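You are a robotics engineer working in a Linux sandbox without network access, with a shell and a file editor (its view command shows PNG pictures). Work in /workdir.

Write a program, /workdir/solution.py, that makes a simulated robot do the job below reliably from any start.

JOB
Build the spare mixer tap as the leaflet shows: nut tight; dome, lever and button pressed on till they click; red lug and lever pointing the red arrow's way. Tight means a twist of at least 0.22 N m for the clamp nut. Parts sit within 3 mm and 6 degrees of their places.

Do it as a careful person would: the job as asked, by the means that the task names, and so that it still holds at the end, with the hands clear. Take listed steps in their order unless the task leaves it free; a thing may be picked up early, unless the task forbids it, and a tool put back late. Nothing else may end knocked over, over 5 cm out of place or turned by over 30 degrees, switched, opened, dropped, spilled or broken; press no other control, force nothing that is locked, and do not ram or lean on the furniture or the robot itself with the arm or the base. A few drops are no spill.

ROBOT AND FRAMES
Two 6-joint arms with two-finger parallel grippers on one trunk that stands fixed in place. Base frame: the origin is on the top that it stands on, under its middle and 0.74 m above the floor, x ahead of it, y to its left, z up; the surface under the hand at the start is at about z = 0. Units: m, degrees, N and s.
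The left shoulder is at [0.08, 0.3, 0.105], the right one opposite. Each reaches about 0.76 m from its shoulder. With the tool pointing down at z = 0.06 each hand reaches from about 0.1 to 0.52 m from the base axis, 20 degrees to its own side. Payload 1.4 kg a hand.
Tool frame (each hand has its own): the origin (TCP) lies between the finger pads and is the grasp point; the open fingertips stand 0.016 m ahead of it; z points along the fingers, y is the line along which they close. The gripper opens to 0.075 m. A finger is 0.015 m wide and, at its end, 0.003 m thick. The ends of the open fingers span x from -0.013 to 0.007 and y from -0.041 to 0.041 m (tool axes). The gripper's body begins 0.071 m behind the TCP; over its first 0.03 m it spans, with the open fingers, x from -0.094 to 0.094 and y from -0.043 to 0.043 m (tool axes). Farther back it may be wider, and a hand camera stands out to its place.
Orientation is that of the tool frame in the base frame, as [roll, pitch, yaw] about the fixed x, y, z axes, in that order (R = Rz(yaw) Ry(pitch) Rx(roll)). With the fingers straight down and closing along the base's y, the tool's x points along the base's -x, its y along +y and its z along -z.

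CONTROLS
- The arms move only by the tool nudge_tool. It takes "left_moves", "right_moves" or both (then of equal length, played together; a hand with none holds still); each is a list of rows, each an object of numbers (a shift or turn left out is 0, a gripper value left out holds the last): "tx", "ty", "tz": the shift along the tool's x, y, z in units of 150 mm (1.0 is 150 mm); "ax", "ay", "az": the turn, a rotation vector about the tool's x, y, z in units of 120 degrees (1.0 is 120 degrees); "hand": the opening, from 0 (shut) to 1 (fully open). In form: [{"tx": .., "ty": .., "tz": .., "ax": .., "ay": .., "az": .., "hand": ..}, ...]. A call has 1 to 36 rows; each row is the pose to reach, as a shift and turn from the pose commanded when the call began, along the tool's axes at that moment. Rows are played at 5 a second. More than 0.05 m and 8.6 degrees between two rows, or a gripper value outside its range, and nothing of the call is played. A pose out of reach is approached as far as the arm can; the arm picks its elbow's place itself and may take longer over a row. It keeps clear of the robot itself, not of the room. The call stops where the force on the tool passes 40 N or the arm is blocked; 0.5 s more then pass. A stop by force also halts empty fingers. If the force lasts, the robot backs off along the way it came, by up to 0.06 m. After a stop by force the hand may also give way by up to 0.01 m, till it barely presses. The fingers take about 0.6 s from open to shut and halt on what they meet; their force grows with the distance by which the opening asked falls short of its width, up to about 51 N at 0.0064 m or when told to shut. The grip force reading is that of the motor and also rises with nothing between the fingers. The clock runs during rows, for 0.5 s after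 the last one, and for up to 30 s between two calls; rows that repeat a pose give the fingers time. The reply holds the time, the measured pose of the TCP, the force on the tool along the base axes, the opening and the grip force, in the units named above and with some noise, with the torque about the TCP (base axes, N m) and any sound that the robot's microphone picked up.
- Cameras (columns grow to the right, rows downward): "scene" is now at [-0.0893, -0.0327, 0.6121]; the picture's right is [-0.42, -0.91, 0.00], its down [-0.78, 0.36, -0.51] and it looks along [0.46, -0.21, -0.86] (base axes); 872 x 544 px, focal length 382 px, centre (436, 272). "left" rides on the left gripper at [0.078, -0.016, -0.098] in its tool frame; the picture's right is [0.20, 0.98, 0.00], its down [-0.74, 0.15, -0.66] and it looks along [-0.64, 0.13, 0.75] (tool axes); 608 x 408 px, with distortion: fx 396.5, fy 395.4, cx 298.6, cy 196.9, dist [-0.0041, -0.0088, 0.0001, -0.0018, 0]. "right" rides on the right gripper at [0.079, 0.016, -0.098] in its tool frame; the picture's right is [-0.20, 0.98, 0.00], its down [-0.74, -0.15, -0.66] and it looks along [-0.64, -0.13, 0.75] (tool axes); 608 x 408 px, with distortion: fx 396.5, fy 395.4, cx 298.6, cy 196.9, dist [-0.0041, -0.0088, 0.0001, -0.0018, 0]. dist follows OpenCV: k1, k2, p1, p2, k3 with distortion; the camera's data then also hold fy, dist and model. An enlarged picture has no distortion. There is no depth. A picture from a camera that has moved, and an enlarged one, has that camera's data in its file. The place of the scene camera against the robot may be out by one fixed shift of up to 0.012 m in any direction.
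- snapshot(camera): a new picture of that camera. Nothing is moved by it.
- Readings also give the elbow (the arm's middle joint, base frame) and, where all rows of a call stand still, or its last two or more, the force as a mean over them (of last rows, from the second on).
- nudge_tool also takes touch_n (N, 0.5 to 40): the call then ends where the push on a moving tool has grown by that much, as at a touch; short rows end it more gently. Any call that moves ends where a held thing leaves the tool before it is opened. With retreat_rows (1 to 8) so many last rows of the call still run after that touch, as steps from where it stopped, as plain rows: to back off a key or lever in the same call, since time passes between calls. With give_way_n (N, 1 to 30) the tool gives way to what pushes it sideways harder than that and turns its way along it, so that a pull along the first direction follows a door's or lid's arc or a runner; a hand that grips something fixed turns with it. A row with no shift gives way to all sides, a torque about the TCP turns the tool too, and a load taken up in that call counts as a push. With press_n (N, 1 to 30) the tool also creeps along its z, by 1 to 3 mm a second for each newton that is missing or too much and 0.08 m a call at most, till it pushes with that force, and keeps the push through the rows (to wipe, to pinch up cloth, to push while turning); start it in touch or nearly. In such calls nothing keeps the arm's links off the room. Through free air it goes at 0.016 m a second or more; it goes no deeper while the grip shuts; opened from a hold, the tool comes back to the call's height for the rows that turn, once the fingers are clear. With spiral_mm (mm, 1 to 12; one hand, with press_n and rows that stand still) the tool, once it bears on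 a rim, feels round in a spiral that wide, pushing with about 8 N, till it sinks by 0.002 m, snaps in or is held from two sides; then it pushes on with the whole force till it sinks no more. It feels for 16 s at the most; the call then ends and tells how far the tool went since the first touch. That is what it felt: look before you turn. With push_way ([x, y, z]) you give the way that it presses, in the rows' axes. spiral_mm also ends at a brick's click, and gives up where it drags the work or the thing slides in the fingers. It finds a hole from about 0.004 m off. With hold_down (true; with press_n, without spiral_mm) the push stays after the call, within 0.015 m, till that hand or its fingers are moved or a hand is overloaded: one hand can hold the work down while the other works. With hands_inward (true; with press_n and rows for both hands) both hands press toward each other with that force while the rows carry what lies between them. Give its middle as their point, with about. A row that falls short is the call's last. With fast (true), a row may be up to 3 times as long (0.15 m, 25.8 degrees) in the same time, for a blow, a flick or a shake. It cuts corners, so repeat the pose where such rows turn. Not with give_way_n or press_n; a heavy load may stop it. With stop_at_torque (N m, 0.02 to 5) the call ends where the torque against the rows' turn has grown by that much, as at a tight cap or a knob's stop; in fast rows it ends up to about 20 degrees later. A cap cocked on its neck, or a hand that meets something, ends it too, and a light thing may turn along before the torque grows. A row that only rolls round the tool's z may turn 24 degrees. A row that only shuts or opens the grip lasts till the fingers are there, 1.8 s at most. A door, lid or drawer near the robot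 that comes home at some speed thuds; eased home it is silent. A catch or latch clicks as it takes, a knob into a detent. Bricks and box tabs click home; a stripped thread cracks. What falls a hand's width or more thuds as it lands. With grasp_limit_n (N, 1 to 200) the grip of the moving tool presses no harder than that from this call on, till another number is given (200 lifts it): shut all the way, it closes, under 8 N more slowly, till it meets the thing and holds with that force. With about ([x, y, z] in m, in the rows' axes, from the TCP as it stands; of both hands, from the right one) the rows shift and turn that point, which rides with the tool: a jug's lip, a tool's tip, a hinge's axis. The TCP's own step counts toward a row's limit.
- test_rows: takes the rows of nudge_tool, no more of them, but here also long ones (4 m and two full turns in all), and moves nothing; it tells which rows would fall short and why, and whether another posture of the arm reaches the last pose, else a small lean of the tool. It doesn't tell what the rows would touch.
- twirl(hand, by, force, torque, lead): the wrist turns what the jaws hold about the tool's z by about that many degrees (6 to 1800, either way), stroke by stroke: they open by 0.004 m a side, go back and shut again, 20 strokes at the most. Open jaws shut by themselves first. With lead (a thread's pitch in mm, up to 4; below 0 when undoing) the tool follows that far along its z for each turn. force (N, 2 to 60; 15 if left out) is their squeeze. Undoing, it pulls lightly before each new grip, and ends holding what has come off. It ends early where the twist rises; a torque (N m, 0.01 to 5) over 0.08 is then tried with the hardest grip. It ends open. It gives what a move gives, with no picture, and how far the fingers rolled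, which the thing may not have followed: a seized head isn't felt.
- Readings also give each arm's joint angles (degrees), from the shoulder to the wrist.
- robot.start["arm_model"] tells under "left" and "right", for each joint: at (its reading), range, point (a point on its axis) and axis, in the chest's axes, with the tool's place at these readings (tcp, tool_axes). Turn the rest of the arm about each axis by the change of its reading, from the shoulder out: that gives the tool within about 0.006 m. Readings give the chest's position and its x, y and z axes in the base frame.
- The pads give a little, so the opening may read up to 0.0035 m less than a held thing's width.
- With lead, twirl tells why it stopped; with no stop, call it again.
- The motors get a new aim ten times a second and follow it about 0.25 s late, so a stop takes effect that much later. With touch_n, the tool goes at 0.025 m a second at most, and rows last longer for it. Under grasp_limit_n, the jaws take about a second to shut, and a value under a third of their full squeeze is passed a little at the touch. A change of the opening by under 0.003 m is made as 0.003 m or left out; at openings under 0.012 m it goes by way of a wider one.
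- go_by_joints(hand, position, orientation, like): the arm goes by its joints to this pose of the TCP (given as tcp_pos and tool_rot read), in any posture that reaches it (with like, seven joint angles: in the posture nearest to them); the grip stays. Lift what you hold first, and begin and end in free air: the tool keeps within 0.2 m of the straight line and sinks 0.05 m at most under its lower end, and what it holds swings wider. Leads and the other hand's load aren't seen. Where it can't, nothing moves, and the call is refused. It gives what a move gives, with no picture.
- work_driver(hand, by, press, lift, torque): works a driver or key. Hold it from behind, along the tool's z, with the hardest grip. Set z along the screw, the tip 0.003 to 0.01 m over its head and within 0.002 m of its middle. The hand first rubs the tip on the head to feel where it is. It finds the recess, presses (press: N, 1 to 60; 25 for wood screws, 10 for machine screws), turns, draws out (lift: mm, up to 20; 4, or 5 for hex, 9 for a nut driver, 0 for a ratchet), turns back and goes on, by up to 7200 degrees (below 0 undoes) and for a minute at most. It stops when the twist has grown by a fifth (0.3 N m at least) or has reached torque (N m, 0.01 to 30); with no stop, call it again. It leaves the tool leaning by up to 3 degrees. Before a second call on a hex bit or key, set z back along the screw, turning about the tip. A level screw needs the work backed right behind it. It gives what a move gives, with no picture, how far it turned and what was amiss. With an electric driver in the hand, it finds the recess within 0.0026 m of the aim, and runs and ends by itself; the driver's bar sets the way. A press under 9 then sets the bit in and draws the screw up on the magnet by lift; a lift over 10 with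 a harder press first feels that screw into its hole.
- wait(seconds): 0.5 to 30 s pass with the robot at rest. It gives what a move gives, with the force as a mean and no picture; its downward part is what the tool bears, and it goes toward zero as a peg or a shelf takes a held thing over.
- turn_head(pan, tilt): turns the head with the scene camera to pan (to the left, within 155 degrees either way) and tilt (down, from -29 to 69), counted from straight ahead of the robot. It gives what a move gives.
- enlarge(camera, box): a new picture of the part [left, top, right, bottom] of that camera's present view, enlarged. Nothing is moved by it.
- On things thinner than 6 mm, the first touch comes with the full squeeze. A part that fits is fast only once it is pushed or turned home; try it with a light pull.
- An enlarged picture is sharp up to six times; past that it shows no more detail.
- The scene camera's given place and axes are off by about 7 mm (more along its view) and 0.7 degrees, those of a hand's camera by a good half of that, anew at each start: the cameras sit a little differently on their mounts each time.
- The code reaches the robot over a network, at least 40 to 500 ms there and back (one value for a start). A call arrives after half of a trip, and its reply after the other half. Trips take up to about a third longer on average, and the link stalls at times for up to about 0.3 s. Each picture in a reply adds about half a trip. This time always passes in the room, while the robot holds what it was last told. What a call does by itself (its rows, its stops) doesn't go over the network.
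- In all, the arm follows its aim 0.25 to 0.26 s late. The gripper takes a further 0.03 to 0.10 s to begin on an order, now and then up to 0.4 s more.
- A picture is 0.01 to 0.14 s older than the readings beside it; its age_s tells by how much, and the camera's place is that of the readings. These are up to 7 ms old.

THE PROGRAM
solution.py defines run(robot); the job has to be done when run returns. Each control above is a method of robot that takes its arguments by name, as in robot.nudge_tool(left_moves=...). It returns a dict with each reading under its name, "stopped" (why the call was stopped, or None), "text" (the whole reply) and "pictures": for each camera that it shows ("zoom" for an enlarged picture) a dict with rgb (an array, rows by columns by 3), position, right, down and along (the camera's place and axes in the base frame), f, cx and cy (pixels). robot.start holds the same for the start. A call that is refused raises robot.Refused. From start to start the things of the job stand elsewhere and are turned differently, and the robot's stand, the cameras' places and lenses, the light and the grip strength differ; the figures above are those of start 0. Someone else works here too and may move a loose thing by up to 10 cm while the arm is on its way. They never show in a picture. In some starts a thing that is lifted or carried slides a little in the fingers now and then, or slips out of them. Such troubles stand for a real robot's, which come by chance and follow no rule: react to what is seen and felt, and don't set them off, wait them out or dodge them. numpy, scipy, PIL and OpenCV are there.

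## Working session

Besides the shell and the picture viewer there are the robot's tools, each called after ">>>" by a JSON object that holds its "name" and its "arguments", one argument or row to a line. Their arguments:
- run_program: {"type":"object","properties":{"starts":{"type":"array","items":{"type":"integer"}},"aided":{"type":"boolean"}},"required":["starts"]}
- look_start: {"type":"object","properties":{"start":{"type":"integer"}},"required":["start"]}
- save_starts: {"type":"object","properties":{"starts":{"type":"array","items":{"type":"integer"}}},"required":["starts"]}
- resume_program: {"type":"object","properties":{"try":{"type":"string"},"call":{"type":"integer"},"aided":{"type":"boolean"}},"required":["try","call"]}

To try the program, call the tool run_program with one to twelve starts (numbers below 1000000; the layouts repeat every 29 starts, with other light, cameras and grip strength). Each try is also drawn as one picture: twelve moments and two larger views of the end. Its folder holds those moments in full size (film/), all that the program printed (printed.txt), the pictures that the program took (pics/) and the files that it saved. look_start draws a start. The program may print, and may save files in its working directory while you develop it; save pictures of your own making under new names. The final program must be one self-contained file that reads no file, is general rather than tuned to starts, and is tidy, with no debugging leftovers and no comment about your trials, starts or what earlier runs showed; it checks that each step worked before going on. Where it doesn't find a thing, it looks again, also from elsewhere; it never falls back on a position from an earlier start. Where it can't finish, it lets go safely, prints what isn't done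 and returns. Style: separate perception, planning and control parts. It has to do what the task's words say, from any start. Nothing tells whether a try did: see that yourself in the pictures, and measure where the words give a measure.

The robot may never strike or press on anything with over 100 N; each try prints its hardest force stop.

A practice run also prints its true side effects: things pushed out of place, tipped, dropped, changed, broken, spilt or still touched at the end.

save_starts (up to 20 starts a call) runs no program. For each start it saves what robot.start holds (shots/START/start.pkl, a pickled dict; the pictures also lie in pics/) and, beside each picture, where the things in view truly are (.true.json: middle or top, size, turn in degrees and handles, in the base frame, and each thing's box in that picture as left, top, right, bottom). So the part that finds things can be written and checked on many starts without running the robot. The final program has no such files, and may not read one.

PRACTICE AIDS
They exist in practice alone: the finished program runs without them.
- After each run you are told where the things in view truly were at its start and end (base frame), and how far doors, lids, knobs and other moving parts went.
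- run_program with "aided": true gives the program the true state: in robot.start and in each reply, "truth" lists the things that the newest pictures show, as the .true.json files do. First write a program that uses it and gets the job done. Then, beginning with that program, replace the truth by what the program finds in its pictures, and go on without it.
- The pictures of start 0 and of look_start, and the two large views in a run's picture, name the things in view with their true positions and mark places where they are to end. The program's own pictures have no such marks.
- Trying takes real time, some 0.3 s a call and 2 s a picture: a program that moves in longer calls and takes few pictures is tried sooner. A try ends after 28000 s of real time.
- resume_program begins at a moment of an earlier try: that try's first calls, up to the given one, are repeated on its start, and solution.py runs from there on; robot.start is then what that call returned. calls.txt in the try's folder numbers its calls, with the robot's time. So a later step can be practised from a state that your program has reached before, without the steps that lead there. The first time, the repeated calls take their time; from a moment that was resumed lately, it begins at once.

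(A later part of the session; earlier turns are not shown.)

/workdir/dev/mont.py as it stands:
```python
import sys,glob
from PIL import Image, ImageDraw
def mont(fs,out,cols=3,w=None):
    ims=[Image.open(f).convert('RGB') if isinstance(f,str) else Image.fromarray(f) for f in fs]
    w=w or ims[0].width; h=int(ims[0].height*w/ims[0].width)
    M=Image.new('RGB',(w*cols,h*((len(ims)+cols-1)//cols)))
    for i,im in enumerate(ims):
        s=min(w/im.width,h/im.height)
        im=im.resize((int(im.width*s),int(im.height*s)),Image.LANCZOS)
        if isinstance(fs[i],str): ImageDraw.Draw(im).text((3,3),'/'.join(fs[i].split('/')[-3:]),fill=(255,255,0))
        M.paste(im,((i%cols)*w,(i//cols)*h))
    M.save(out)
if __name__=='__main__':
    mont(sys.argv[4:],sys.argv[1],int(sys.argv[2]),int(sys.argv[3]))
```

```bash
cd /workdir; cat src/b_shapes.py; cat dev/lib.py
```

```text
# ======================================================================================
# SHAPES of the parts, the fixtures and the fingers, in millimetres
# A part's frame has its origin under its axis and x toward its lug, handle or nozzle.
# ======================================================================================

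def block(x0, x1, y0, y1, z0, z1, rounding=0.0):
    """Solid for collision tests: (pose, half sizes, radius of the upright corners)."""
    low, high = np.array([x0, y0, z0]) * MM, np.array([x1, y1, z1]) * MM
    return pose((low + high) / 2), (high - low) / 2, rounding * MM


def disc(radius, z0, z1, x=0.0, y=0.0):
    return block(x - radius, x + radius, y - radius, y + radius, z0, z1, radius)


def rod(a, b, radius):
    """Round solid between two (x, z) points."""
    (x0, z0), (x1, z1) = a, b
    T = shift((x0 + x1) / 2 * MM, 0, (z0 + z1) / 2 * MM) @ turn_y(math.atan2(x1 - x0, z1 - z0))
    return T, np.array([radius, radius, math.hypot(x1 - x0, z1 - z0) / 2 + 1]) * MM, radius * MM


def placed(solids, T):
    return [(T @ where, half, rounding) for where, half, rounding in solids]


def stadium(half_width, half_length):
    a = np.linspace(0, math.pi, 17)
    end = np.c_[half_width * np.cos(a), half_length - half_width + half_width * np.sin(a)]
    return np.vstack([end, -end])


def slab(levels):
    """Plate with round ends, from (half width, half length, height) levels."""
    return loft([np.c_[stadium(w, n), np.full(34, z)] * MM for w, n, z in levels], crease=60 * DEG)


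def hole(radius, top, y=0.0):
    """Rim of a hole in a flat face."""
    return lathe([(radius + 0.3, top + 0.05), (radius, top + 0.05)], drawn=(1,), caps=False).at(shift(y=y * MM))


def pipe(path, hub, sides=20):
    """Bent pipe along (x, z, radius) stations that grows out of an upright hub of that radius."""
    path = np.array(path, float)
    runs = unit(np.diff(path[:, :2], axis=0))
    tangents = unit(np.vstack([runs[:1], runs[1:] + runs[:-1], runs[-1:]]))
    a = np.arange(sides) * 2 * math.pi / sides
    loops = [np.c_[x - tz * r * np.sin(a), r * np.cos(a), z + tx * r * np.sin(a)]
             for (x, z, r), (tx, tz) in zip(path, tangents)]
    loops[0] += np.outer(np.sqrt(hub ** 2 - loops[0][:, 1] ** 2) - loops[0][:, 0], (1, 0, runs[0, 1] / runs[0, 0]))
    return loft([loop * MM for loop in loops], caps=False, crease=70 * DEG)


class Shape:
    """What a thing looks like (mesh) and what it is in the way of (solids)."""

    def __init__(self, name, mesh, solids, weight=0.0, balance=(0, 0, 0)):
        self.name, self.mesh, self.solids = name, mesh, solids
        self.weight, self.balance = weight, np.array(balance) * MM
        self.top = float(mesh.vertices[:, 2].max())
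        self.middle = (mesh.vertices.min(0) + mesh.vertices.max(0)) / 2
        self.radius = float(np.linalg.norm(mesh.vertices - self.middle, axis=1).max())
        self.skin = np.vstack([skin_of(solid) for solid in solids])


def skin_of(solid):
    """Points spread over the rims of a solid."""
    T, half, rounding = solid
    a = np.arange(8) * math.pi / 4 + math.pi / 8
    way = np.c_[np.cos(a), np.sin(a)]
    corners = np.sign(way) * (half[:2] - rounding) + way * rounding
    rim = np.vstack([np.linspace(p, q, max(1, int(norm(p - q) / 0.025)), endpoint=False)
                     for p, q in zip(corners, np.roll(corners, 1, axis=0))])
    heights = np.linspace(-half[2], half[2], 2 + int(half[2] / 0.02))
    return apply(T, np.vstack([np.c_[rim, np.full(len(rim), z)] for z in heights]))


DECK = 40.9
POST_TOP = 127.0
PIN_Y = 95.75
SPOUT_PATH = [(24, 20.9, 11.2), (62, 51.0, 11.8), (100, 83.5, 13.1), (120, 97.6, 13.6), (140, 106.5, 15.6),
              (156, 111.8, 17.4), (164.5, 111.0, 17.8), (170.7, 105.6, 17.3), (177.9, 92.5, 16.6)]


def board_mesh():
    mesh = box(-80, 80, -150, 150, 4.3, DECK) + lathe(
        [(18.75, DECK), (18.75, 68.2), (18.75, 70.7), (18.75, 97.3), (18.75, 99.7), (18.75, 112.3), (17.8, 113.3),
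         (17.8, 124.2), (16.5, POST_TOP), (14.9, POST_TOP), (14.3, 126.2), (14.3, 102)],
        drawn=(1, 2, 3, 4, 10), crease=80 * DEG)
    for side in (-1, 1):
        mesh += box(13.8, 17.6, *sorted((side * 3.6, side * 6.0)), 113.1, 127.2)
        mesh += lathe([(2.77, DECK), (2.77, DECK + 6.7), (1.2, DECK + 10.7)], sides=12).at(shift(y=side * PIN_Y * MM))
    arrow = np.array([(53.5, -11, DECK + 0.1), (73.5, 0, DECK + 0.1), (53.5, 11, DECK + 0.1)]) * MM
    return mesh + Mesh(arrow, [(0, 1, 2)], [(0, 1), (1, 2), (0, 2)])


def lever_mesh():
    hub = lathe([(18.05, 0), (18.05, 17.2), (16.07, 21.4), (3.8, 22.2), (3.8, 26.4), (3.0, 27.4)],
                drawn=(2,), crease=70 * DEG)
    stations = [(16, 7.66, 14.2, 17.2), (62.8, 6.4, 28.1, 31), (68, 3.7, 28.9, 33)]
    return hub + loft([np.array([(x, -y, a), (x, y, a), (x, y, b), (x, -y, b)]) * MM for x, y, a, b in stations])


LEAFLET_FACE = shift(-91 * MM, 0, 5 * MM) @ turn_y(30 * DEG)


def leaflet_mesh():
    """The leaning sheet with its printed frame, on its foot."""
    def frame(x, y, low, high):
        return Mesh(np.array([(x, y, low), (x, -y, low), (x, -y, high), (x, y, high)]) * MM,
                    [(0, 1, 2), (0, 2, 3)], [(0, 1), (1, 2), (2, 3), (0, 3)])

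    return (frame(0, 210, 0, 297) + frame(-0.1, 201.5, 7, 267)).at(LEAFLET_FACE) + box(-96, 96, -210, 210, 0, 4)


BOARD = Shape("board", board_mesh(),
              [block(-80, 80, -150, 150, 0, DECK), disc(18.75, DECK, POST_TOP),
               disc(3, DECK, DECK + 11, y=PIN_Y), disc(3, DECK, DECK + 11, y=-PIN_Y)])
LEAFLET = Shape("leaflet", leaflet_mesh(),
                placed([block(-6, 30, -213, 213, -8, 300)], LEAFLET_FACE) + [block(-20, 98, -213, 213, 0, 150)])
STAND = Shape("spout stand", box(-36, 194, -36, 36, 0, 14) + lathe([(18.8, 14), (18.8, 52), (15.5, 56.5)], crease=80 * DEG),
              [block(-36, 194, -36, 36, 0, 14), disc(18.8, 14, 57)])
REST = Shape("plate rest", box(-85, 85, 55, 69, 0, 13.5) + box(-85, 85, -69, -55, 0, 13.5) + box(-6, 6, -55, 55, 0, 5),
             [block(-85, 85, 55, 70, 0, 14), block(-85, 85, -70, -55, 0, 14), block(-6, 6, -55, 55, 0, 6)])
GASKET = Shape("gasket",
               slab([(28, 127, 0), (28, 127, 4)]) + hole(19.4, 4) + hole(3.5, 4, y=PIN_Y) + hole(3.5, 4, y=-PIN_Y),
               [block(-28, 28, -127, 127, 0, 4, 28)], weight=0.4)
PLATE = Shape("deck plate", slab([(27.5, 126, 0), (27.5, 126, 7.5), (26.6, 125.1, 10), (24.5, 123, 11)]) + hole(19.4, 11),
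              [block(-27.5, 27.5, -126, 126, 0, 11, 27.5)], weight=1.5)
RING = Shape("bearing ring",
             lathe([(19, 7.2), (19, 0.9), (19.8, 0), (23.5, 0), (24, 0.6), (24, 7.5), (23.5, 8), (19.8, 8), (19, 7.2)],
                   drawn=(0, 5, 6, 7), caps=False, crease=60 * DEG),
             [disc(24, 0, 8)])
SPOUT = Shape("spout",
              lathe([(19.25, 39.9), (19.25, 1.1), (24.7, 1.1), (24.7, 41), (20.4, 41), (19.25, 39.9)],
                    drawn=(0, 4), caps=False, crease=80 * DEG) + pipe(SPOUT_PATH, 24.7),
              [disc(24.7, 0, 41)] + [rod(a[:2], b[:2], (a[2] + b[2]) / 2) for a, b in zip(SPOUT_PATH, SPOUT_PATH[1:])],
              weight=3.5, balance=(100, 0, 75))
CARTRIDGE = Shape("cartridge",
                  lathe([(14, 0), (14, 25.6), (13.2, 26.4), (9.1, 26.4), (9.1, 31), (8.3, 31.8)],
                        drawn=(1,), crease=80 * DEG)
                  + box(-3.5, 3.5, -5.1, 5.1, 31.8, 51.5) + box(13, 17.3, -2.9, 2.9, 9, 21),
                  [disc(14, 0, 26.4), disc(9.1, 26.4, 31.8), block(-3.5, 3.5, -5.1, 5.1, 31.8, 51.5),
                   block(13, 17.3, -2.9, 2.9, 9, 21)], weight=0.3)
NUT = Shape("clamp nut", lathe([(21.4, 0), (21.4, 16.6), (20.3, 17.7), (9.6, 17.7), (9.6, 13.7)],
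                               drawn=(2, 3, 4), crease=80 * DEG), [disc(21.5, 0, 18)], weight=0.4)
DOME = Shape("dome", lathe([(25, 0), (25, 16), (24.2, 21.5), (21.2, 24.2), (17, 25.7), (9.7, 25.7), (9.7, 20.9)],
                           crease=80 * DEG), [disc(25, 0, 26)], weight=0.6)
LEVER = Shape("lever", lever_mesh(), [disc(18, 0, 22), disc(3.8, 22, 27.4), rod((16, 15.7), (68, 31), 7)],
              weight=0.6)
BUTTON = Shape("button", lathe([(8.5, 0), (8.5, 8.2), (5, 9.9), (0.3, 10.5)], drawn=(1,), crease=80 * DEG),
               [disc(8.5, 0, 10.5)])

# Sections of a finger: z, back edge x, inner face y at the back and at the front, outer face y at the front.
FINGER_SECTIONS = [(-62.8, -95.4, 4.7, 3.8, 21.4), (-50, -93.2, 3.5, 3.1, 21.5), (-40, -57.1, 2.5, 2.5, 17.5),
                   (-28, -43.3, 1.2, 1.7, 12.6), (-16, -30.7, 0, 1, 7.55), (-6, -24, 0, 1, 5.07),
                   (4, -17.1, 0, 1, 3.56), (16.4, -5.1, 0, 0.7, 1.3)]
FINGER_FRONT = 6.5
FINGERTIP = np.array([1.0, 0.0, 16.3]) * MM
FULL_OPENING = 75 * MM


def finger_mesh(side):
    loops = [np.array([(back, y_back, z), (FINGER_FRONT, y_front, z), (FINGER_FRONT, outer, z),
                       (back, min(outer, y_back + 10), z)]) for z, back, y_back, y_front, outer in FINGER_SECTIONS]
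    return loft([(loop * (1, side, 1))[::side] * MM for loop in loops])


FINGERS = {side: finger_mesh(side) for side in (1, -1)}


def fingers_at(opening):
    return FINGERS[1].at(shift(y=opening / 2)) + FINGERS[-1].at(shift(y=-opening / 2))
import glob,json,pickle,sys,time,os
for _f in sorted(glob.glob('/workdir/src/[a-y]_*.py')):
    exec(compile(open(_f).read(),_f,'exec'))
from PIL import Image
from mont import mont
np.set_printoptions(precision=4,suppress=True,linewidth=170)
def load(png):
    j=json.load(open(png[:-4]+'.json'));j['rgb']=np.array(Image.open(png).convert('RGB'));return View(j)
def draw(view,things,scale=1,blockers=(),crop=False,img=None):
    im=cv2.resize(view.rgb,None,fx=scale,fy=scale,interpolation=cv2.INTER_CUBIC) if img is None else img
    allp=[]
    for m,T in things:
        t=Trace(view,m,T,[(a,b) for a,b in things if a is not m]+list(blockers))
        if not len(t.uv):continue
        o,s=view.edges_across(t.uv,t.normals,2);hit=((abs(o)<1.2)&(s>.2)).any(1)
        for p,h in zip(t.uv,hit):
            q=(p+.5)*scale-.5;allp.append(q)
            cv2.circle(im,(int(round(q[0]*8)),int(round(q[1]*8))),8,(0,255,255) if h else (255,0,255),-1,cv2.LINE_AA,3)
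    if crop and allp:
        a=np.maximum(np.min(allp,0)-25,0).astype(int);b=(np.max(allp,0)+25).astype(int);im=im[a[1]:b[1],a[0]:b[0]]
    return np.ascontiguousarray(im)
def bundle(items,build,p0,ps,widths=(4,3,2,1.4,1,.7,.7),pose_s=[.01]*3+[.05]*3,verbose=True,count=500):
    """items: list of dict(view,T,blockers); fits the shape parameters and every pose"""
    p=np.array(p0,float);p0=p.copy();ps=np.array(ps,float);n=len(p)
    for w in widths:
        D=[];cache={}
        for it in items:
            key=it.get('op');bb=build if key is None else build(key)
            if key not in cache:
                m=bb(p);cache[key]=m,[bb(p+np.eye(n)[i]*1e-2) if ps[i]>0 else m for i in range(n)]
            m,ms=cache[key]
            v,T=it['view'],it['T'];t=Trace(v,m,T,it.get('blockers',()),count)
            if len(t.uv)<10: D.append(None);continue
            P=t.points(m)
            Jp=np.stack([((v.pixels(apply(moved(T,s),P))-t.uv)*t.normals).sum(1)/1e-5 for s in np.eye(6)*1e-5],1)
            Js=np.stack([((v.pixels(apply(T,t.points(mm)))-t.uv)*t.normals).sum(1)/1e-2 for mm in ms],1)
            o,s=v.edges_across(t.uv,t.normals,int(3*w+2));D.append([Jp,Js,o,s,np.zeros(6)])
        dp=np.zeros(n);Pp=np.diag(np.maximum(ps,1e-6)**-2.)
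        for k in range(6):
            sig=max(.6,w*(1-.08*k));H=Pp.copy();g=-Pp@(p+dp-p0);keep=[]
            for d,it in zip(D,items):
                if d is None:keep.append(None);continue
                Jp,Js,o,s,dx=d;miss=o-(Jp@dx+Js@dp)[:,None];od=s*np.exp(-.5*(miss/sig)**2);tr=od/(od.sum(1,keepdims=True)+.12)
                W=tr.sum(1)/sig**2/4;r=(tr*miss).sum(1)/sig**2/4
                PP=np.diag(np.array(it.get('s',pose_s))**-2.)
                A=np.linalg.inv(Jp.T@(Jp*W[:,None])+PP);Bm=Jp.T@(Js*W[:,None]);gp=Jp.T@r-PP@dx
                H+=Js.T@(Js*W[:,None])-Bm.T@A@Bm;g+=Js.T@r-Bm.T@A@gp;keep.append((A,Bm,gp))
                it['support']=float(((abs(miss)<1.2)&(s>.2)).any(1).mean())
            st=np.linalg.solve(H,g);dp+=st
            for d,kp in zip(D,keep):
                if d is not None:d[4]+=kp[0]@(kp[2]-kp[1]@st)
        p+=dp
        for d,it in zip(D,items):
            if d is not None:it['T']=moved(it['T'],d[4])
    if verbose:print('p',p.round(2),'\n sd',np.sqrt(np.diag(np.linalg.inv(H))).round(2),'\n support',np.round([it.get('support',0) for it in items],2))
    return p
def tool_of(r,side): return pose(r[side+'_tcp_pos'],Rotation.from_euler('xyz',r[side+'_tool_rot'],degrees=True).as_matrix())
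def things(r):
    t=r['truth'];return t['things'] if isinstance(t,dict) else t
def rectify(view,T,x0,x1,y0,y1,px=4,grid=10,gain=1):
    """picture warped onto the plane z=0 of pose T (camera frame), mm ranges; x right, y up"""
    xs=np.arange(x0,x1,1/px);ys=np.arange(y1,y0,-1/px);X,Y=np.meshgrid(xs,ys)
    uv=view.pixels(apply(T,np.stack([X,Y,0*X],-1)*MM)).astype(np.float32)
    im=cv2.remap(view.rgb,uv,None,cv2.INTER_CUBIC)
    if gain!=1: im=(255*(im/255.)**(1/gain)).astype(np.uint8)
    o=im.copy()
    for g in range(int(np.ceil(x0/grid))*grid,int(x1),grid):
        cv2.line(o,(int((g-x0)*px),0),(int((g-x0)*px),im.shape[0]),(255,0,0) if g==0 else (0,255,255),1)
    for g in range(int(np.ceil(y0/grid))*grid,int(y1),grid):
        cv2.line(o,(0,int((y1-g)*px)),(im.shape[1],int((y1-g)*px)),(255,0,0) if g==0 else (0,255,255),1)
    im=cv2.addWeighted(im,.7,o,.3,0)
    for g in range(int(np.ceil(x0/grid/2))*grid*2,int(x1),grid*2): cv2.putText(im,str(g),(int((g-x0)*px)+1,12),0,.4,(255,255,0),1)
    for g in range(int(np.ceil(y0/grid/2))*grid*2,int(y1),grid*2): cv2.putText(im,str(g),(1,int((y1-g)*px)-1),0,.4,(255,255,0),1)
    return im
TRUE_SHAPES={'mixer tap body':BOARD,'deck gasket':GASKET,'deck plate':PLATE,'swivel spout':SPOUT,'bearing ring':RING,'tap cartridge':CARTRIDGE,'clamp nut':NUT,'dome cover':DOME,'steel lever':LEVER,'lever button':BUTTON,'spout stand':STAND,'leaflet':LEAFLET,'plate rest':REST}
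def thing_of(t):
    sh=TRUE_SHAPES[t['name']];yaw=t['yaw']*DEG
    if sh in(STAND,): R=turn_z(yaw)
    elif sh is REST: R=turn_z(yaw)
    elif sh is LEAFLET: R=turn_z(yaw+90*DEG)
    else: R=turn_z(yaw-90*DEG)
    mid=sh.middle
    if sh is SPOUT:
        mid=np.array([.0855,0,.063]);R=R@(turn_y(t['tilt']*DEG) if t['tilt']<60 else turn_x(90*DEG))
    T=pose(t['centre'])@R@pose(-mid)
    if sh is not SPOUT and t['tilt']<3: T[2,3]=t['foot_top_z'][0]
    return Thing(sh,T)
def layout(st):
    out=[]
    for c in('scene','left','right'):
        for t in json.load(open(f'/workdir/shots/{st}/pics/000_{c}.true.json'))['things']:
            if t['name'] in TRUE_SHAPES and abs(t['centre'][1])<.8 and not any(o['name']==t['name'] and o['centre']==t['centre'] for o in out): out.append(t)
    return [thing_of(t) for t in out]
U6=np.r_[[1e3]*3,[1/DEG]*3]
SHAPES={s.name:s for s in TRUE_SHAPES.values()}
def log(run):
    L=pickle.load(open(sorted(glob.glob(f'/workdir/runs/{run}*'))[0]+'/log.pkl','rb'));return L
def view_of(e):
    p=dict(e['pic']);p['rgb']=cv2.imdecode(p['rgb'],1);v=View(p)
    if 'C' in e:v.T=e['C']
    return v
def track(L,side,start):
    """per nudge: commanded joints of all rows, measured joints after"""
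    aim=tool_of(start,side);out=[];B=inv(ARM_BASES[side])
    for e in L:
        rows=e['args'].get(side+'_moves')
        if e['name']!='nudge_tool' or not rows:continue
        P=[aim@twist(np.array([r[k] for k in ROW_KEYS])*ROW_UNITS) for r in rows]
        m=tool_of(e['r'],side);out.append((e['n'],inverse(B@np.array([aim]+P),True),inverse(B@m,True),e))
        aim=m if e['r']['stopped'] else P[-1]
    return out
def scatter(sets,out,cols=3,size=420):
    ims=[]
    for title,x,y,xr,yr in sets:
        im=np.full((size*2//3,size,3),255,np.uint8);H,W=im.shape[:2]
        fx=lambda v:int((v-xr[0])/(xr[1]-xr[0])*W);fy=lambda v:int(H-(v-yr[0])/(yr[1]-yr[0])*H)
        for g in np.linspace(*xr,9):cv2.line(im,(fx(g),0),(fx(g),H),(225,225,225));cv2.putText(im,'%.2g'%g,(fx(g),H-3),0,.35,(0,0,0))
        for g in np.linspace(*yr,9):cv2.line(im,(0,fy(g)),(W,fy(g)),(225,225,225));cv2.putText(im,'%.2g'%g,(2,fy(g)),0,.35,(0,0,0))
        for a,b in zip(x,y):cv2.circle(im,(fx(np.clip(a,*xr)),fy(np.clip(b,*yr))),2,(200,0,0),-1)
        cv2.putText(im,title,(40,15),0,.5,(0,0,200));ims.append(im)
    mont(ims,out,cols,size)
def jr(r,side):
    a=np.array(r[side+'_joint angles']);s=-1 if side=='left' else 1
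    return np.array([s*a[0],a[1],a[3]-90,a[4],s*(90-a[5]),s*a[6]])*DEG
def items_from(run,name,ns,mesh,reach=.012,tilt=.006,yaw=.03):
    L=log(run);out=[]
    for n in ns:
        e=L[[x['n'] for x in L].index(n)];v=view_of(e);W=e['world'];fing=(fingers_at(e['opening']),inv(e['mount']))
        ld=W['loads'].get(e['side'])
        if ld and W['things'][ld[0]][0]==name:T=e['C']@inv(e['mount'])@ld[1];tl=.08
        else:T=min([t[1] for t in W['things'] if t[0]==name],key=lambda T:norm(T[:3,3]-apply(e['C']@inv(e['mount']),[0,0,.05])));tl=tilt
        T,f=locate(v,mesh,T,[reach/2]*3+[tl,tl,yaw],[fing],reach)
        out.append(dict(view=v,T=inv(v.T)@T,blockers=[fing],T0=T,n=n,e=e))
    return out
def room_of(path):
    st=pickle.load(open(glob.glob('/workdir/runs/'+path)[0],'rb'));room=Room()
    room.things=[Thing(SHAPES[n],T,f) for n,T,f in st['world']['things']];room.walls,room.mat,room.board=st['walls'],st['mat'],room.all(BOARD,True)[0]
    for s,(h,a) in st['hands'].items():
        room.arms[s]=object.__new__(ArmModel);room.arms[s].__dict__.update(a)
    return room,st
def start_of(n): return pickle.load(open(f'/workdir/shots/{n}/start.pkl','rb'))
```

```bash
cd /workdir; cat src/c_vision.py src/e_locating.py
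```

```text
# ======================================================================================
# PERCEPTION: pictures, and fitting the outline of a known shape to their edges
# ======================================================================================

class View:
    """A picture with its lens; T is the camera's pose in the base frame as far as it is known."""

    def __init__(self, picture):
        self.rgb = np.ascontiguousarray(picture["rgb"][:, :, :3]).astype(np.uint8)
        self.height, self.width = self.rgb.shape[:2]
        self.focal = np.array([picture["f"], picture.get("fy", picture["f"])], float)
        self.centre = np.array([picture["cx"], picture["cy"]], float) - 0.5
        self.dist = np.array(picture.get("dist", np.zeros(5)), float)
        u, _, vt = np.linalg.svd(np.array([picture["right"], picture["down"], picture["along"]], float).T)
        self.T = self.told = pose(picture["position"], u @ vt)
        self._slopes = None

    def pixels(self, points):
        """Pixels of points given in the camera's frame."""
        xy = points[..., :2] / np.maximum(points[..., 2:], 1e-3)
        if self.dist.any():
            k1, k2, p1, p2, k3 = self.dist
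            x, y = xy[..., 0], xy[..., 1]
            r2 = np.minimum(x * x + y * y, 1.5)
            gain = 1 + r2 * (k1 + r2 * (k2 + r2 * k3))
            xy = np.stack([x * gain + 2 * p1 * x * y + p2 * (r2 + 2 * x * x),
                           y * gain + 2 * p2 * x * y + p1 * (r2 + 2 * y * y)], -1)
        return xy * self.focal + self.centre

    def project(self, points):
        return self.pixels(apply(inv(self.T), points))

    def inside(self, uv, border=3):
        return ((uv >= border) & (uv <= (self.width - 1 - border, self.height - 1 - border))).all(-1)

    def on_plane(self, uv, height):
        """Base-frame points at that height which show at these pixels."""
        xy = (np.asarray(uv, float) - self.centre) / self.focal
        rays = np.concatenate([xy, np.ones_like(xy[..., :1])], -1) @ self.T[:3, :3].T
        return self.T[:3, 3] + rays * (height - self.T[2, 3]) / np.minimum(rays[..., 2:], -1e-3)

    def slopes(self):
        """Colour gradients along x and y, and the size of the grain in them."""
        if self._slopes is None:
            smooth = cv2.GaussianBlur(np.sqrt(self.rgb.astype(np.float32) + 12) * 20, (0, 0), 0.9)
            gx, gy = (cv2.Scharr(smooth, -1, dx, 1 - dx, scale=1 / 32) for dx in (1, 0))
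            grain = max(0.25, float(np.median(np.linalg.norm(gx[::5, ::5], axis=2))))
            self._slopes = gx, gy, grain
        return self._slopes

    def edges_across(self, uv, normals, reach):
        """For each point the offsets and strengths (0 to 1) of the edges along its normal."""
        gx, gy, grain = self.slopes()
        steps = np.arange(-reach - 1, reach + 2, dtype=np.float32)
        where = (uv[:, None] + normals[:, None] * steps[:, None]).astype(np.float32)
        sx, sy = (cv2.remap(g, where, None, cv2.INTER_LINEAR) for g in (gx, gy))
        nx, ny = normals[:, 0, None, None], normals[:, 1, None, None]
        across = np.linalg.norm(sx * nx + sy * ny, axis=2)
        along = np.linalg.norm(sx * ny - sy * nx, axis=2)[:, 1:-1]
        before, here, after = across[:, :-2], across[:, 1:-1], across[:, 2:]
        peak = (here >= before) & (here > after)
        offsets = steps[1:-1] + np.where(peak, 0.5 * (before - after) / np.minimum(before - 2 * here + after, -1e-6), 0)
        clear = np.maximum(here - 1.5 * along - grain, 0)
        return offsets, peak * clear / (clear + 4 * grain)


class Trace:
    """Points on the visible outline of a mesh at pose T (camera frame), evenly spaced in the picture."""

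    def __init__(self, view, mesh, T, blockers=(), count=260):
        eye = inv(T)[:3, 3]
        pairs = mesh.outline(eye)
        ends = apply(T, mesh.vertices[pairs])
        ahead = (ends[:, :, 2] > 0.02).any(1)
        pairs, ends = pairs[ahead], ends[ahead]
        depth = np.maximum(ends[:, :, 2].mean(1), 0.05)
        span = np.linalg.norm(np.cross(ends[:, 1] - ends[:, 0], unit(ends.mean(1))), axis=1) / depth * view.focal[0]
        total = np.r_[0, np.cumsum(span)]
        spacing = min(max(total[-1] / (1.6 * count), 1.5), 9.0)
        marks = np.arange(spacing / 2, total[-1], spacing)
        k = np.searchsorted(total, marks) - 1
        self.pairs, self.share = pairs[k], ((marks - total[k]) / span[k])[:, None]
        points = apply(T, self.points(mesh))
        keep = view.inside(view.pixels(points)) & (points[:, 2] > 0.02)
        for other, where in ((mesh, T), *blockers):
            back = inv(where)
            if keep.any():
                keep[keep] = ~other.hides(back[:3, 3], apply(back, points[keep]))
        self.pairs, self.share, points = self.pairs[keep], self.share[keep], points[keep]
        self.uv = view.pixels(points)
        run = unit(mesh.vertices[self.pairs[:, 1]] - mesh.vertices[self.pairs[:, 0]]) @ T[:3, :3].T
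        tangents = unit(view.pixels(points + 1e-4 * run) - self.uv)
        self.normals = np.c_[-tangents[:, 1], tangents[:, 0]]
        self.spacing = spacing

    def points(self, mesh):
        return mesh.vertices[self.pairs[:, 0]] * (1 - self.share) + mesh.vertices[self.pairs[:, 1]] * self.share


class Fit:
    """Adjusts parameters until the outlines of meshes lie on the edges in pictures.

    scene(x) gives (view, mesh, pose in the camera's frame) for each thing to be matched; spread is how far
    each parameter is expected to lie from zero; blockers are (mesh, pose) that only hide things, by view if
    there are several.
    """

    def __init__(self, scene, spread, blockers=(), start=None):
        self.scene, self.spread, self.blockers = scene, np.array(spread, float), blockers
        self.x = np.zeros(len(spread)) if start is None else np.array(start, float)
        self.information = np.diag(self.spread ** -2)
        self.support, self.supports, self.count = 0.0, [], 0

    def _linearise(self):
        things = self.scene(self.x)
        traces = [Trace(view, mesh, T, self.blockers[view] if isinstance(self.blockers, dict) else self.blockers)
                  for view, mesh, T in things]
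        columns = []
        for step in np.eye(len(self.x)) * 1e-5:
            columns.append(np.vstack([view.pixels(apply(T, trace.points(mesh))) - trace.uv
                                      for (view, mesh, T), trace in zip(self.scene(self.x + step), traces)]) / 1e-5)
        return things, traces, np.stack(columns, -1)

    def slide(self, reach):
        """Finds the shift in the (one) picture that best lays the outlines on its edges, and takes it up."""
        things, traces, motion = self._linearise()
        if len(motion) < 12:
            return self
        gx, gy, grain = things[0][0].slopes()
        scale = max(1, int(reach / 22))
        size = np.sqrt((gx ** 2 + gy ** 2).sum(2))
        weight = 1 / (size + 5 * grain) ** 2
        field = np.dstack([((gx ** 2 - gy ** 2).sum(2)) * weight, 2 * (gx * gy).sum(2) * weight])
        field = cv2.GaussianBlur(field, (0, 0), 0.8 + 0.7 * scale)[::scale, ::scale]
        r = int(reach / scale) + 1
        field = np.pad(field, ((r, r + 1), (r, r + 1), (0, 0)))
        uv = np.round(np.vstack([t.uv for t in traces]) / scale).astype(int)
        nx, ny = np.vstack([t.normals for t in traces]).T
        score = np.zeros((2 * r + 1, 2 * r + 1), np.float32)
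        for (u, v), way in zip(uv, np.c_[nx * nx - ny * ny, 2 * nx * ny].astype(np.float32)):
            score += field[v:v + 2 * r + 1, u:u + 2 * r + 1] @ way
        rows, cols = np.mgrid[-r:r + 1, -r:r + 1]
        best = np.unravel_index(np.argmax(score * (1 - 0.15 * (rows ** 2 + cols ** 2) / r ** 2)), score.shape)
        J = motion.reshape(-1, len(self.x))
        wanted = np.tile([cols[best] * scale, rows[best] * scale], len(uv))
        self.x += np.linalg.solve(J.T @ J / len(J) + np.diag(self.spread ** -2), J.T @ wanted / len(J))
        return self

    def settle(self, reach=6.0, finest=0.7):
        """Draws the outlines onto the nearest edges, first loosely and then tightly."""
        prior = np.diag(self.spread ** -2)
        width = reach / 2
        while True:
            things, traces, motion = self._linearise()
            if len(motion) < 12:
                self.support, self.supports, self.count = 0.0, [0.0] * len(things), 0
                return self
            J = np.einsum("nk,nkp->np", np.vstack([t.normals for t in traces]), motion)
            found = [view.edges_across(t.uv, t.normals, int(3 * width + 2)) for (view, _, _), t in zip(things, traces)
                     if len(t.uv)]
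            offsets, strength = (np.vstack(f) for f in zip(*found))
            step = np.zeros(len(self.x))
            for sigma in np.maximum(width * np.array([1, 1, 0.85, 0.7, 0.6, 0.5]), finest):
                miss = offsets - (J @ step)[:, None]
                odds = strength * np.exp(-0.5 * (miss / sigma) ** 2)
                trust = odds / (odds.sum(1, keepdims=True) + 0.12)
                weight = trust.sum(1) / (sigma ** 2 * 12)
                self.information = J.T @ (J * weight[:, None]) + prior
                pull = J.T @ ((trust * miss).sum(1) / (sigma ** 2 * 12)) - prior @ (self.x + step)
                step += np.linalg.solve(self.information, pull)
            self.x += step
            if width <= 1.5 * finest:
                break
            width *= 0.55
        miss = np.abs(offsets - (J @ step)[:, None])
        hit = ((miss < 1.8 * finest) & (strength > 0.2)).any(1)
        parts = np.split(hit, np.cumsum([len(t.uv) for t in traces])[:-1])
        self.support, self.count = float(hit.mean()), int(hit.sum())
        self.supports = [float(p.mean()) if len(p) else 0.0 for p in parts]
        self.traces, self.hits = traces, parts
        return self


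# ======================================================================================
# PERCEPTION: exact poses of the fingers, the tap and the parts in a hand camera's view
# ======================================================================================

POST_MARK = shift(z=0.08)


def best_of(fits):
    return max(fits, key=lambda fit: fit.count * fit.support)


def find_mount(told, views):
    """Pose of a hand's camera in its tool frame, from (view, opening) pairs that show the fingers."""
    fingers = [(view, fingers_at(opening)) for view, opening in views]

    def scene(count):
        return lambda x: [(view, mesh, inv(moved(told, x))) for view, mesh in fingers[:count]]

    spread = [0.004] * 3 + [0.006] * 3
    rough = best_of(Fit(scene(1), spread, start=[0, 0, depth, 0, 0, 0]).slide(24).settle(12)
                    for depth in (-0.004, 0, 0.004))
    fine = Fit(scene(len(fingers)), spread, start=rough.x).settle(8)
    return moved(told, fine.x) if fine.support > 0.3 else told


def sight_board(view, board, blockers, rough):
    """The board's pose in the camera's frame and the fit, where the camera's own pose is in doubt."""
    guess = inv(view.T) @ board.T

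    def scene(x):
        return [(view, BOARD.mesh, twist(x) @ guess)]

    spread = [0.008] * 3 + [0.04] * 3
    fit = best_of(Fit(scene, spread, blockers, start=[0, 0, 0, 0, 0, roll]).slide(95 if rough else 30).settle(10)
                  for roll in ((-0.08, -0.04, 0, 0.04, 0.08) if rough else (-0.02, 0.02)))
    return twist(fit.x) @ guess, fit


def locate(view, mesh, T, spread, blockers, reach, turns_=(0,)):
    """Pose of a thing that lies within about reach of T, and the fit; turns_ are yaws to start from."""
    back = inv(view.T)
    pixels = reach * view.focal[0] / norm(T[:3, 3] - view.T[:3, 3])

    def scene(x):
        return [(view, mesh, back @ moved(T, x))]

    fit = best_of(Fit(scene, spread, blockers, start=[0, 0, 0, 0, 0, yaw]).slide(pixels).settle(max(6, pixels / 4))
                  for yaw in turns_)
    return moved(T, fit.x), fit


def surroundings(T, shape, reach):
    """Points that span the part of a thing near its axis, and some room round it."""
    near = shape.skin[np.linalg.norm(shape.skin[:, :2], axis=1) < 0.075]
    return (apply(T, near)[:, None] + np.vstack([np.eye(3), -np.eye(3)]) * reach).reshape(-1, 3)


class Sight:
    """A view of a hand: the tool's pose in the camera's frame, and what may hide the part in its fingers."""

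    def __init__(self, view, tool, opening, blockers=()):
        self.view, self.tool, self.blockers = view, tool, [(fingers_at(opening), tool), *blockers]


def slid(held, x):
    """The pose in the tool's frame of a part that has moved between the pads."""
    pivot = pose(FINGERTIP * 0.6)
    return pivot @ twist(x) @ inv(pivot) @ held


def fit_held(sights, shape, held, spread, start):
    return Fit(lambda x: [(sight.view, shape.mesh, sight.tool @ slid(held, x)) for sight in sights], spread,
               {sight.view: sight.blockers for sight in sights}, start)


def locate_held(sight, shape, held, reach):
    """Pose in the tool's frame of a part between the fingers, and the fit."""
    pixels = reach * sight.view.focal[0] / norm(sight.tool[:3, 3])
    spread = [0.003, 0.002, 0.003, 0.06, 0.12, 0.06] if shape is SPOUT else [reach / 2, 0.0005, reach / 2, 0.02, 0.12, 0.03]

    def fit_from(swing):
        return fit_held([sight], shape, held, spread, [0, 0, 0, 0, swing, 0]).slide(pixels).settle(max(6, pixels / 2))

    fit = fit_from(0)
    if fit.support < 0.85:
        swings = (-0.2, -0.12, -0.06, 0.06, 0.12, 0.2) + ((-0.4, -0.3, 0.3, 0.4) if fit.support < 0.6 else ())
        fit = best_of([fit, *map(fit_from, swings)])
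    return slid(held, fit.x), fit


def triangulate(sights, shape, held):
    """The same from several views, where the first has left the part's distance and yaw in doubt."""
    ray, axis = unit(held[:3, 3] - inv(sights[0].tool)[:3, 3]), held[:3, 2]
    depth, yaws = 0.003 if shape is SPOUT else 0.0018, (0, -0.06, 0.06) if shape in (LEVER, CARTRIDGE) else (0,)
    fit = best_of(fit_held(sights, shape, held, [0.004] * 3 + [0.05] * 3, np.r_[k * depth * ray, yaw * axis]).settle(6)
                  for k in range(-2, 3) for yaw in yaws)
    return slid(held, fit.x), fit


def locate_tap(view, board, tap, height, blockers, reach):
    """The board's pose as the tap shows round that height in a view, and the fit."""
    back, mark = inv(view.T), board @ shift(z=height)
    pixels = reach * view.focal[0] / norm(mark[:3, 3] - view.T[:3, 3])
    fit = Fit(lambda x: [(view, tap, back @ moved(mark, x) @ shift(z=-height))], [0.3 * reach] * 3 + [0.004] * 3,
              [(mesh, back @ T) for mesh, T in blockers]).slide(pixels).settle(max(6, pixels / 2))
    return moved(mark, fit.x) @ shift(z=-height), fit


def locate_fit(views, board, tap, height, shape, tool, held, opening, reach):
    """The board's pose as it shows in the first view, and a held part's pose in the tool's frame as it shows
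    against the tap in all of them; the latter is None unless both are found."""
    def tap_in(view, hand, part, within):
        return locate_tap(view, board, tap, height, [(fingers_at(opening), hand), (shape.mesh, hand @ part)], within)

    def sight(view, shown):
        return Sight(view, inv(view.T) @ shown @ inv(seen) @ tool, opening, [(tap, inv(view.T) @ shown)])

    seen, tap_fit = tap_in(views[0], tool, held, reach)
    found, part_fit = locate_held(sight(views[0], seen), shape, held, reach * (3 if shape is SPOUT else 1))
    if norm(offset(held, found)[:3]) > 1.5 * MM:
        seen, tap_fit = tap_in(views[0], tool, found, reach)
    if part_fit.support < 0.45 or tap_fit.support < 0.3:
        return seen, None
    for view in views[1:]:
        shown, tap_fit = tap_in(view, board @ inv(seen) @ tool, found, 0.009)
        if tap_fit.support > 0.35:
            better, fit = triangulate([sight(views[0], seen), sight(view, shown)], shape, found)
            if fit.supports[0] > 0.6 * part_fit.support and fit.supports[1] > 0.35:
                found = better
    return seen, found


def locate_on_tap(view, board, tap, shape, homes, swing, blockers):
    """A part's pose in the board's frame, starting from each of several, and the share of its outline found."""
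    back = inv(view.T)
    body = Fit(lambda x: [(view, tap, back @ shift(*x) @ board)], [0.0015] * 3,
               blockers + [(shape.mesh, back @ board @ homes[0])]).slide(14).settle(6)
    where, found = back @ shift(*body.x) @ board, []
    for T in homes:
        fit = Fit(lambda x: [(view, shape.mesh, where @ moved(T, x))], [0.0004, 0.0004, 0.002, 0.015, 0.015, swing],
                  blockers + [(tap, where)]).settle(7)
        found.append((moved(T, fit.x), fit))
    return max(found, key=lambda pair: pair[1].count * pair[1].support)
```

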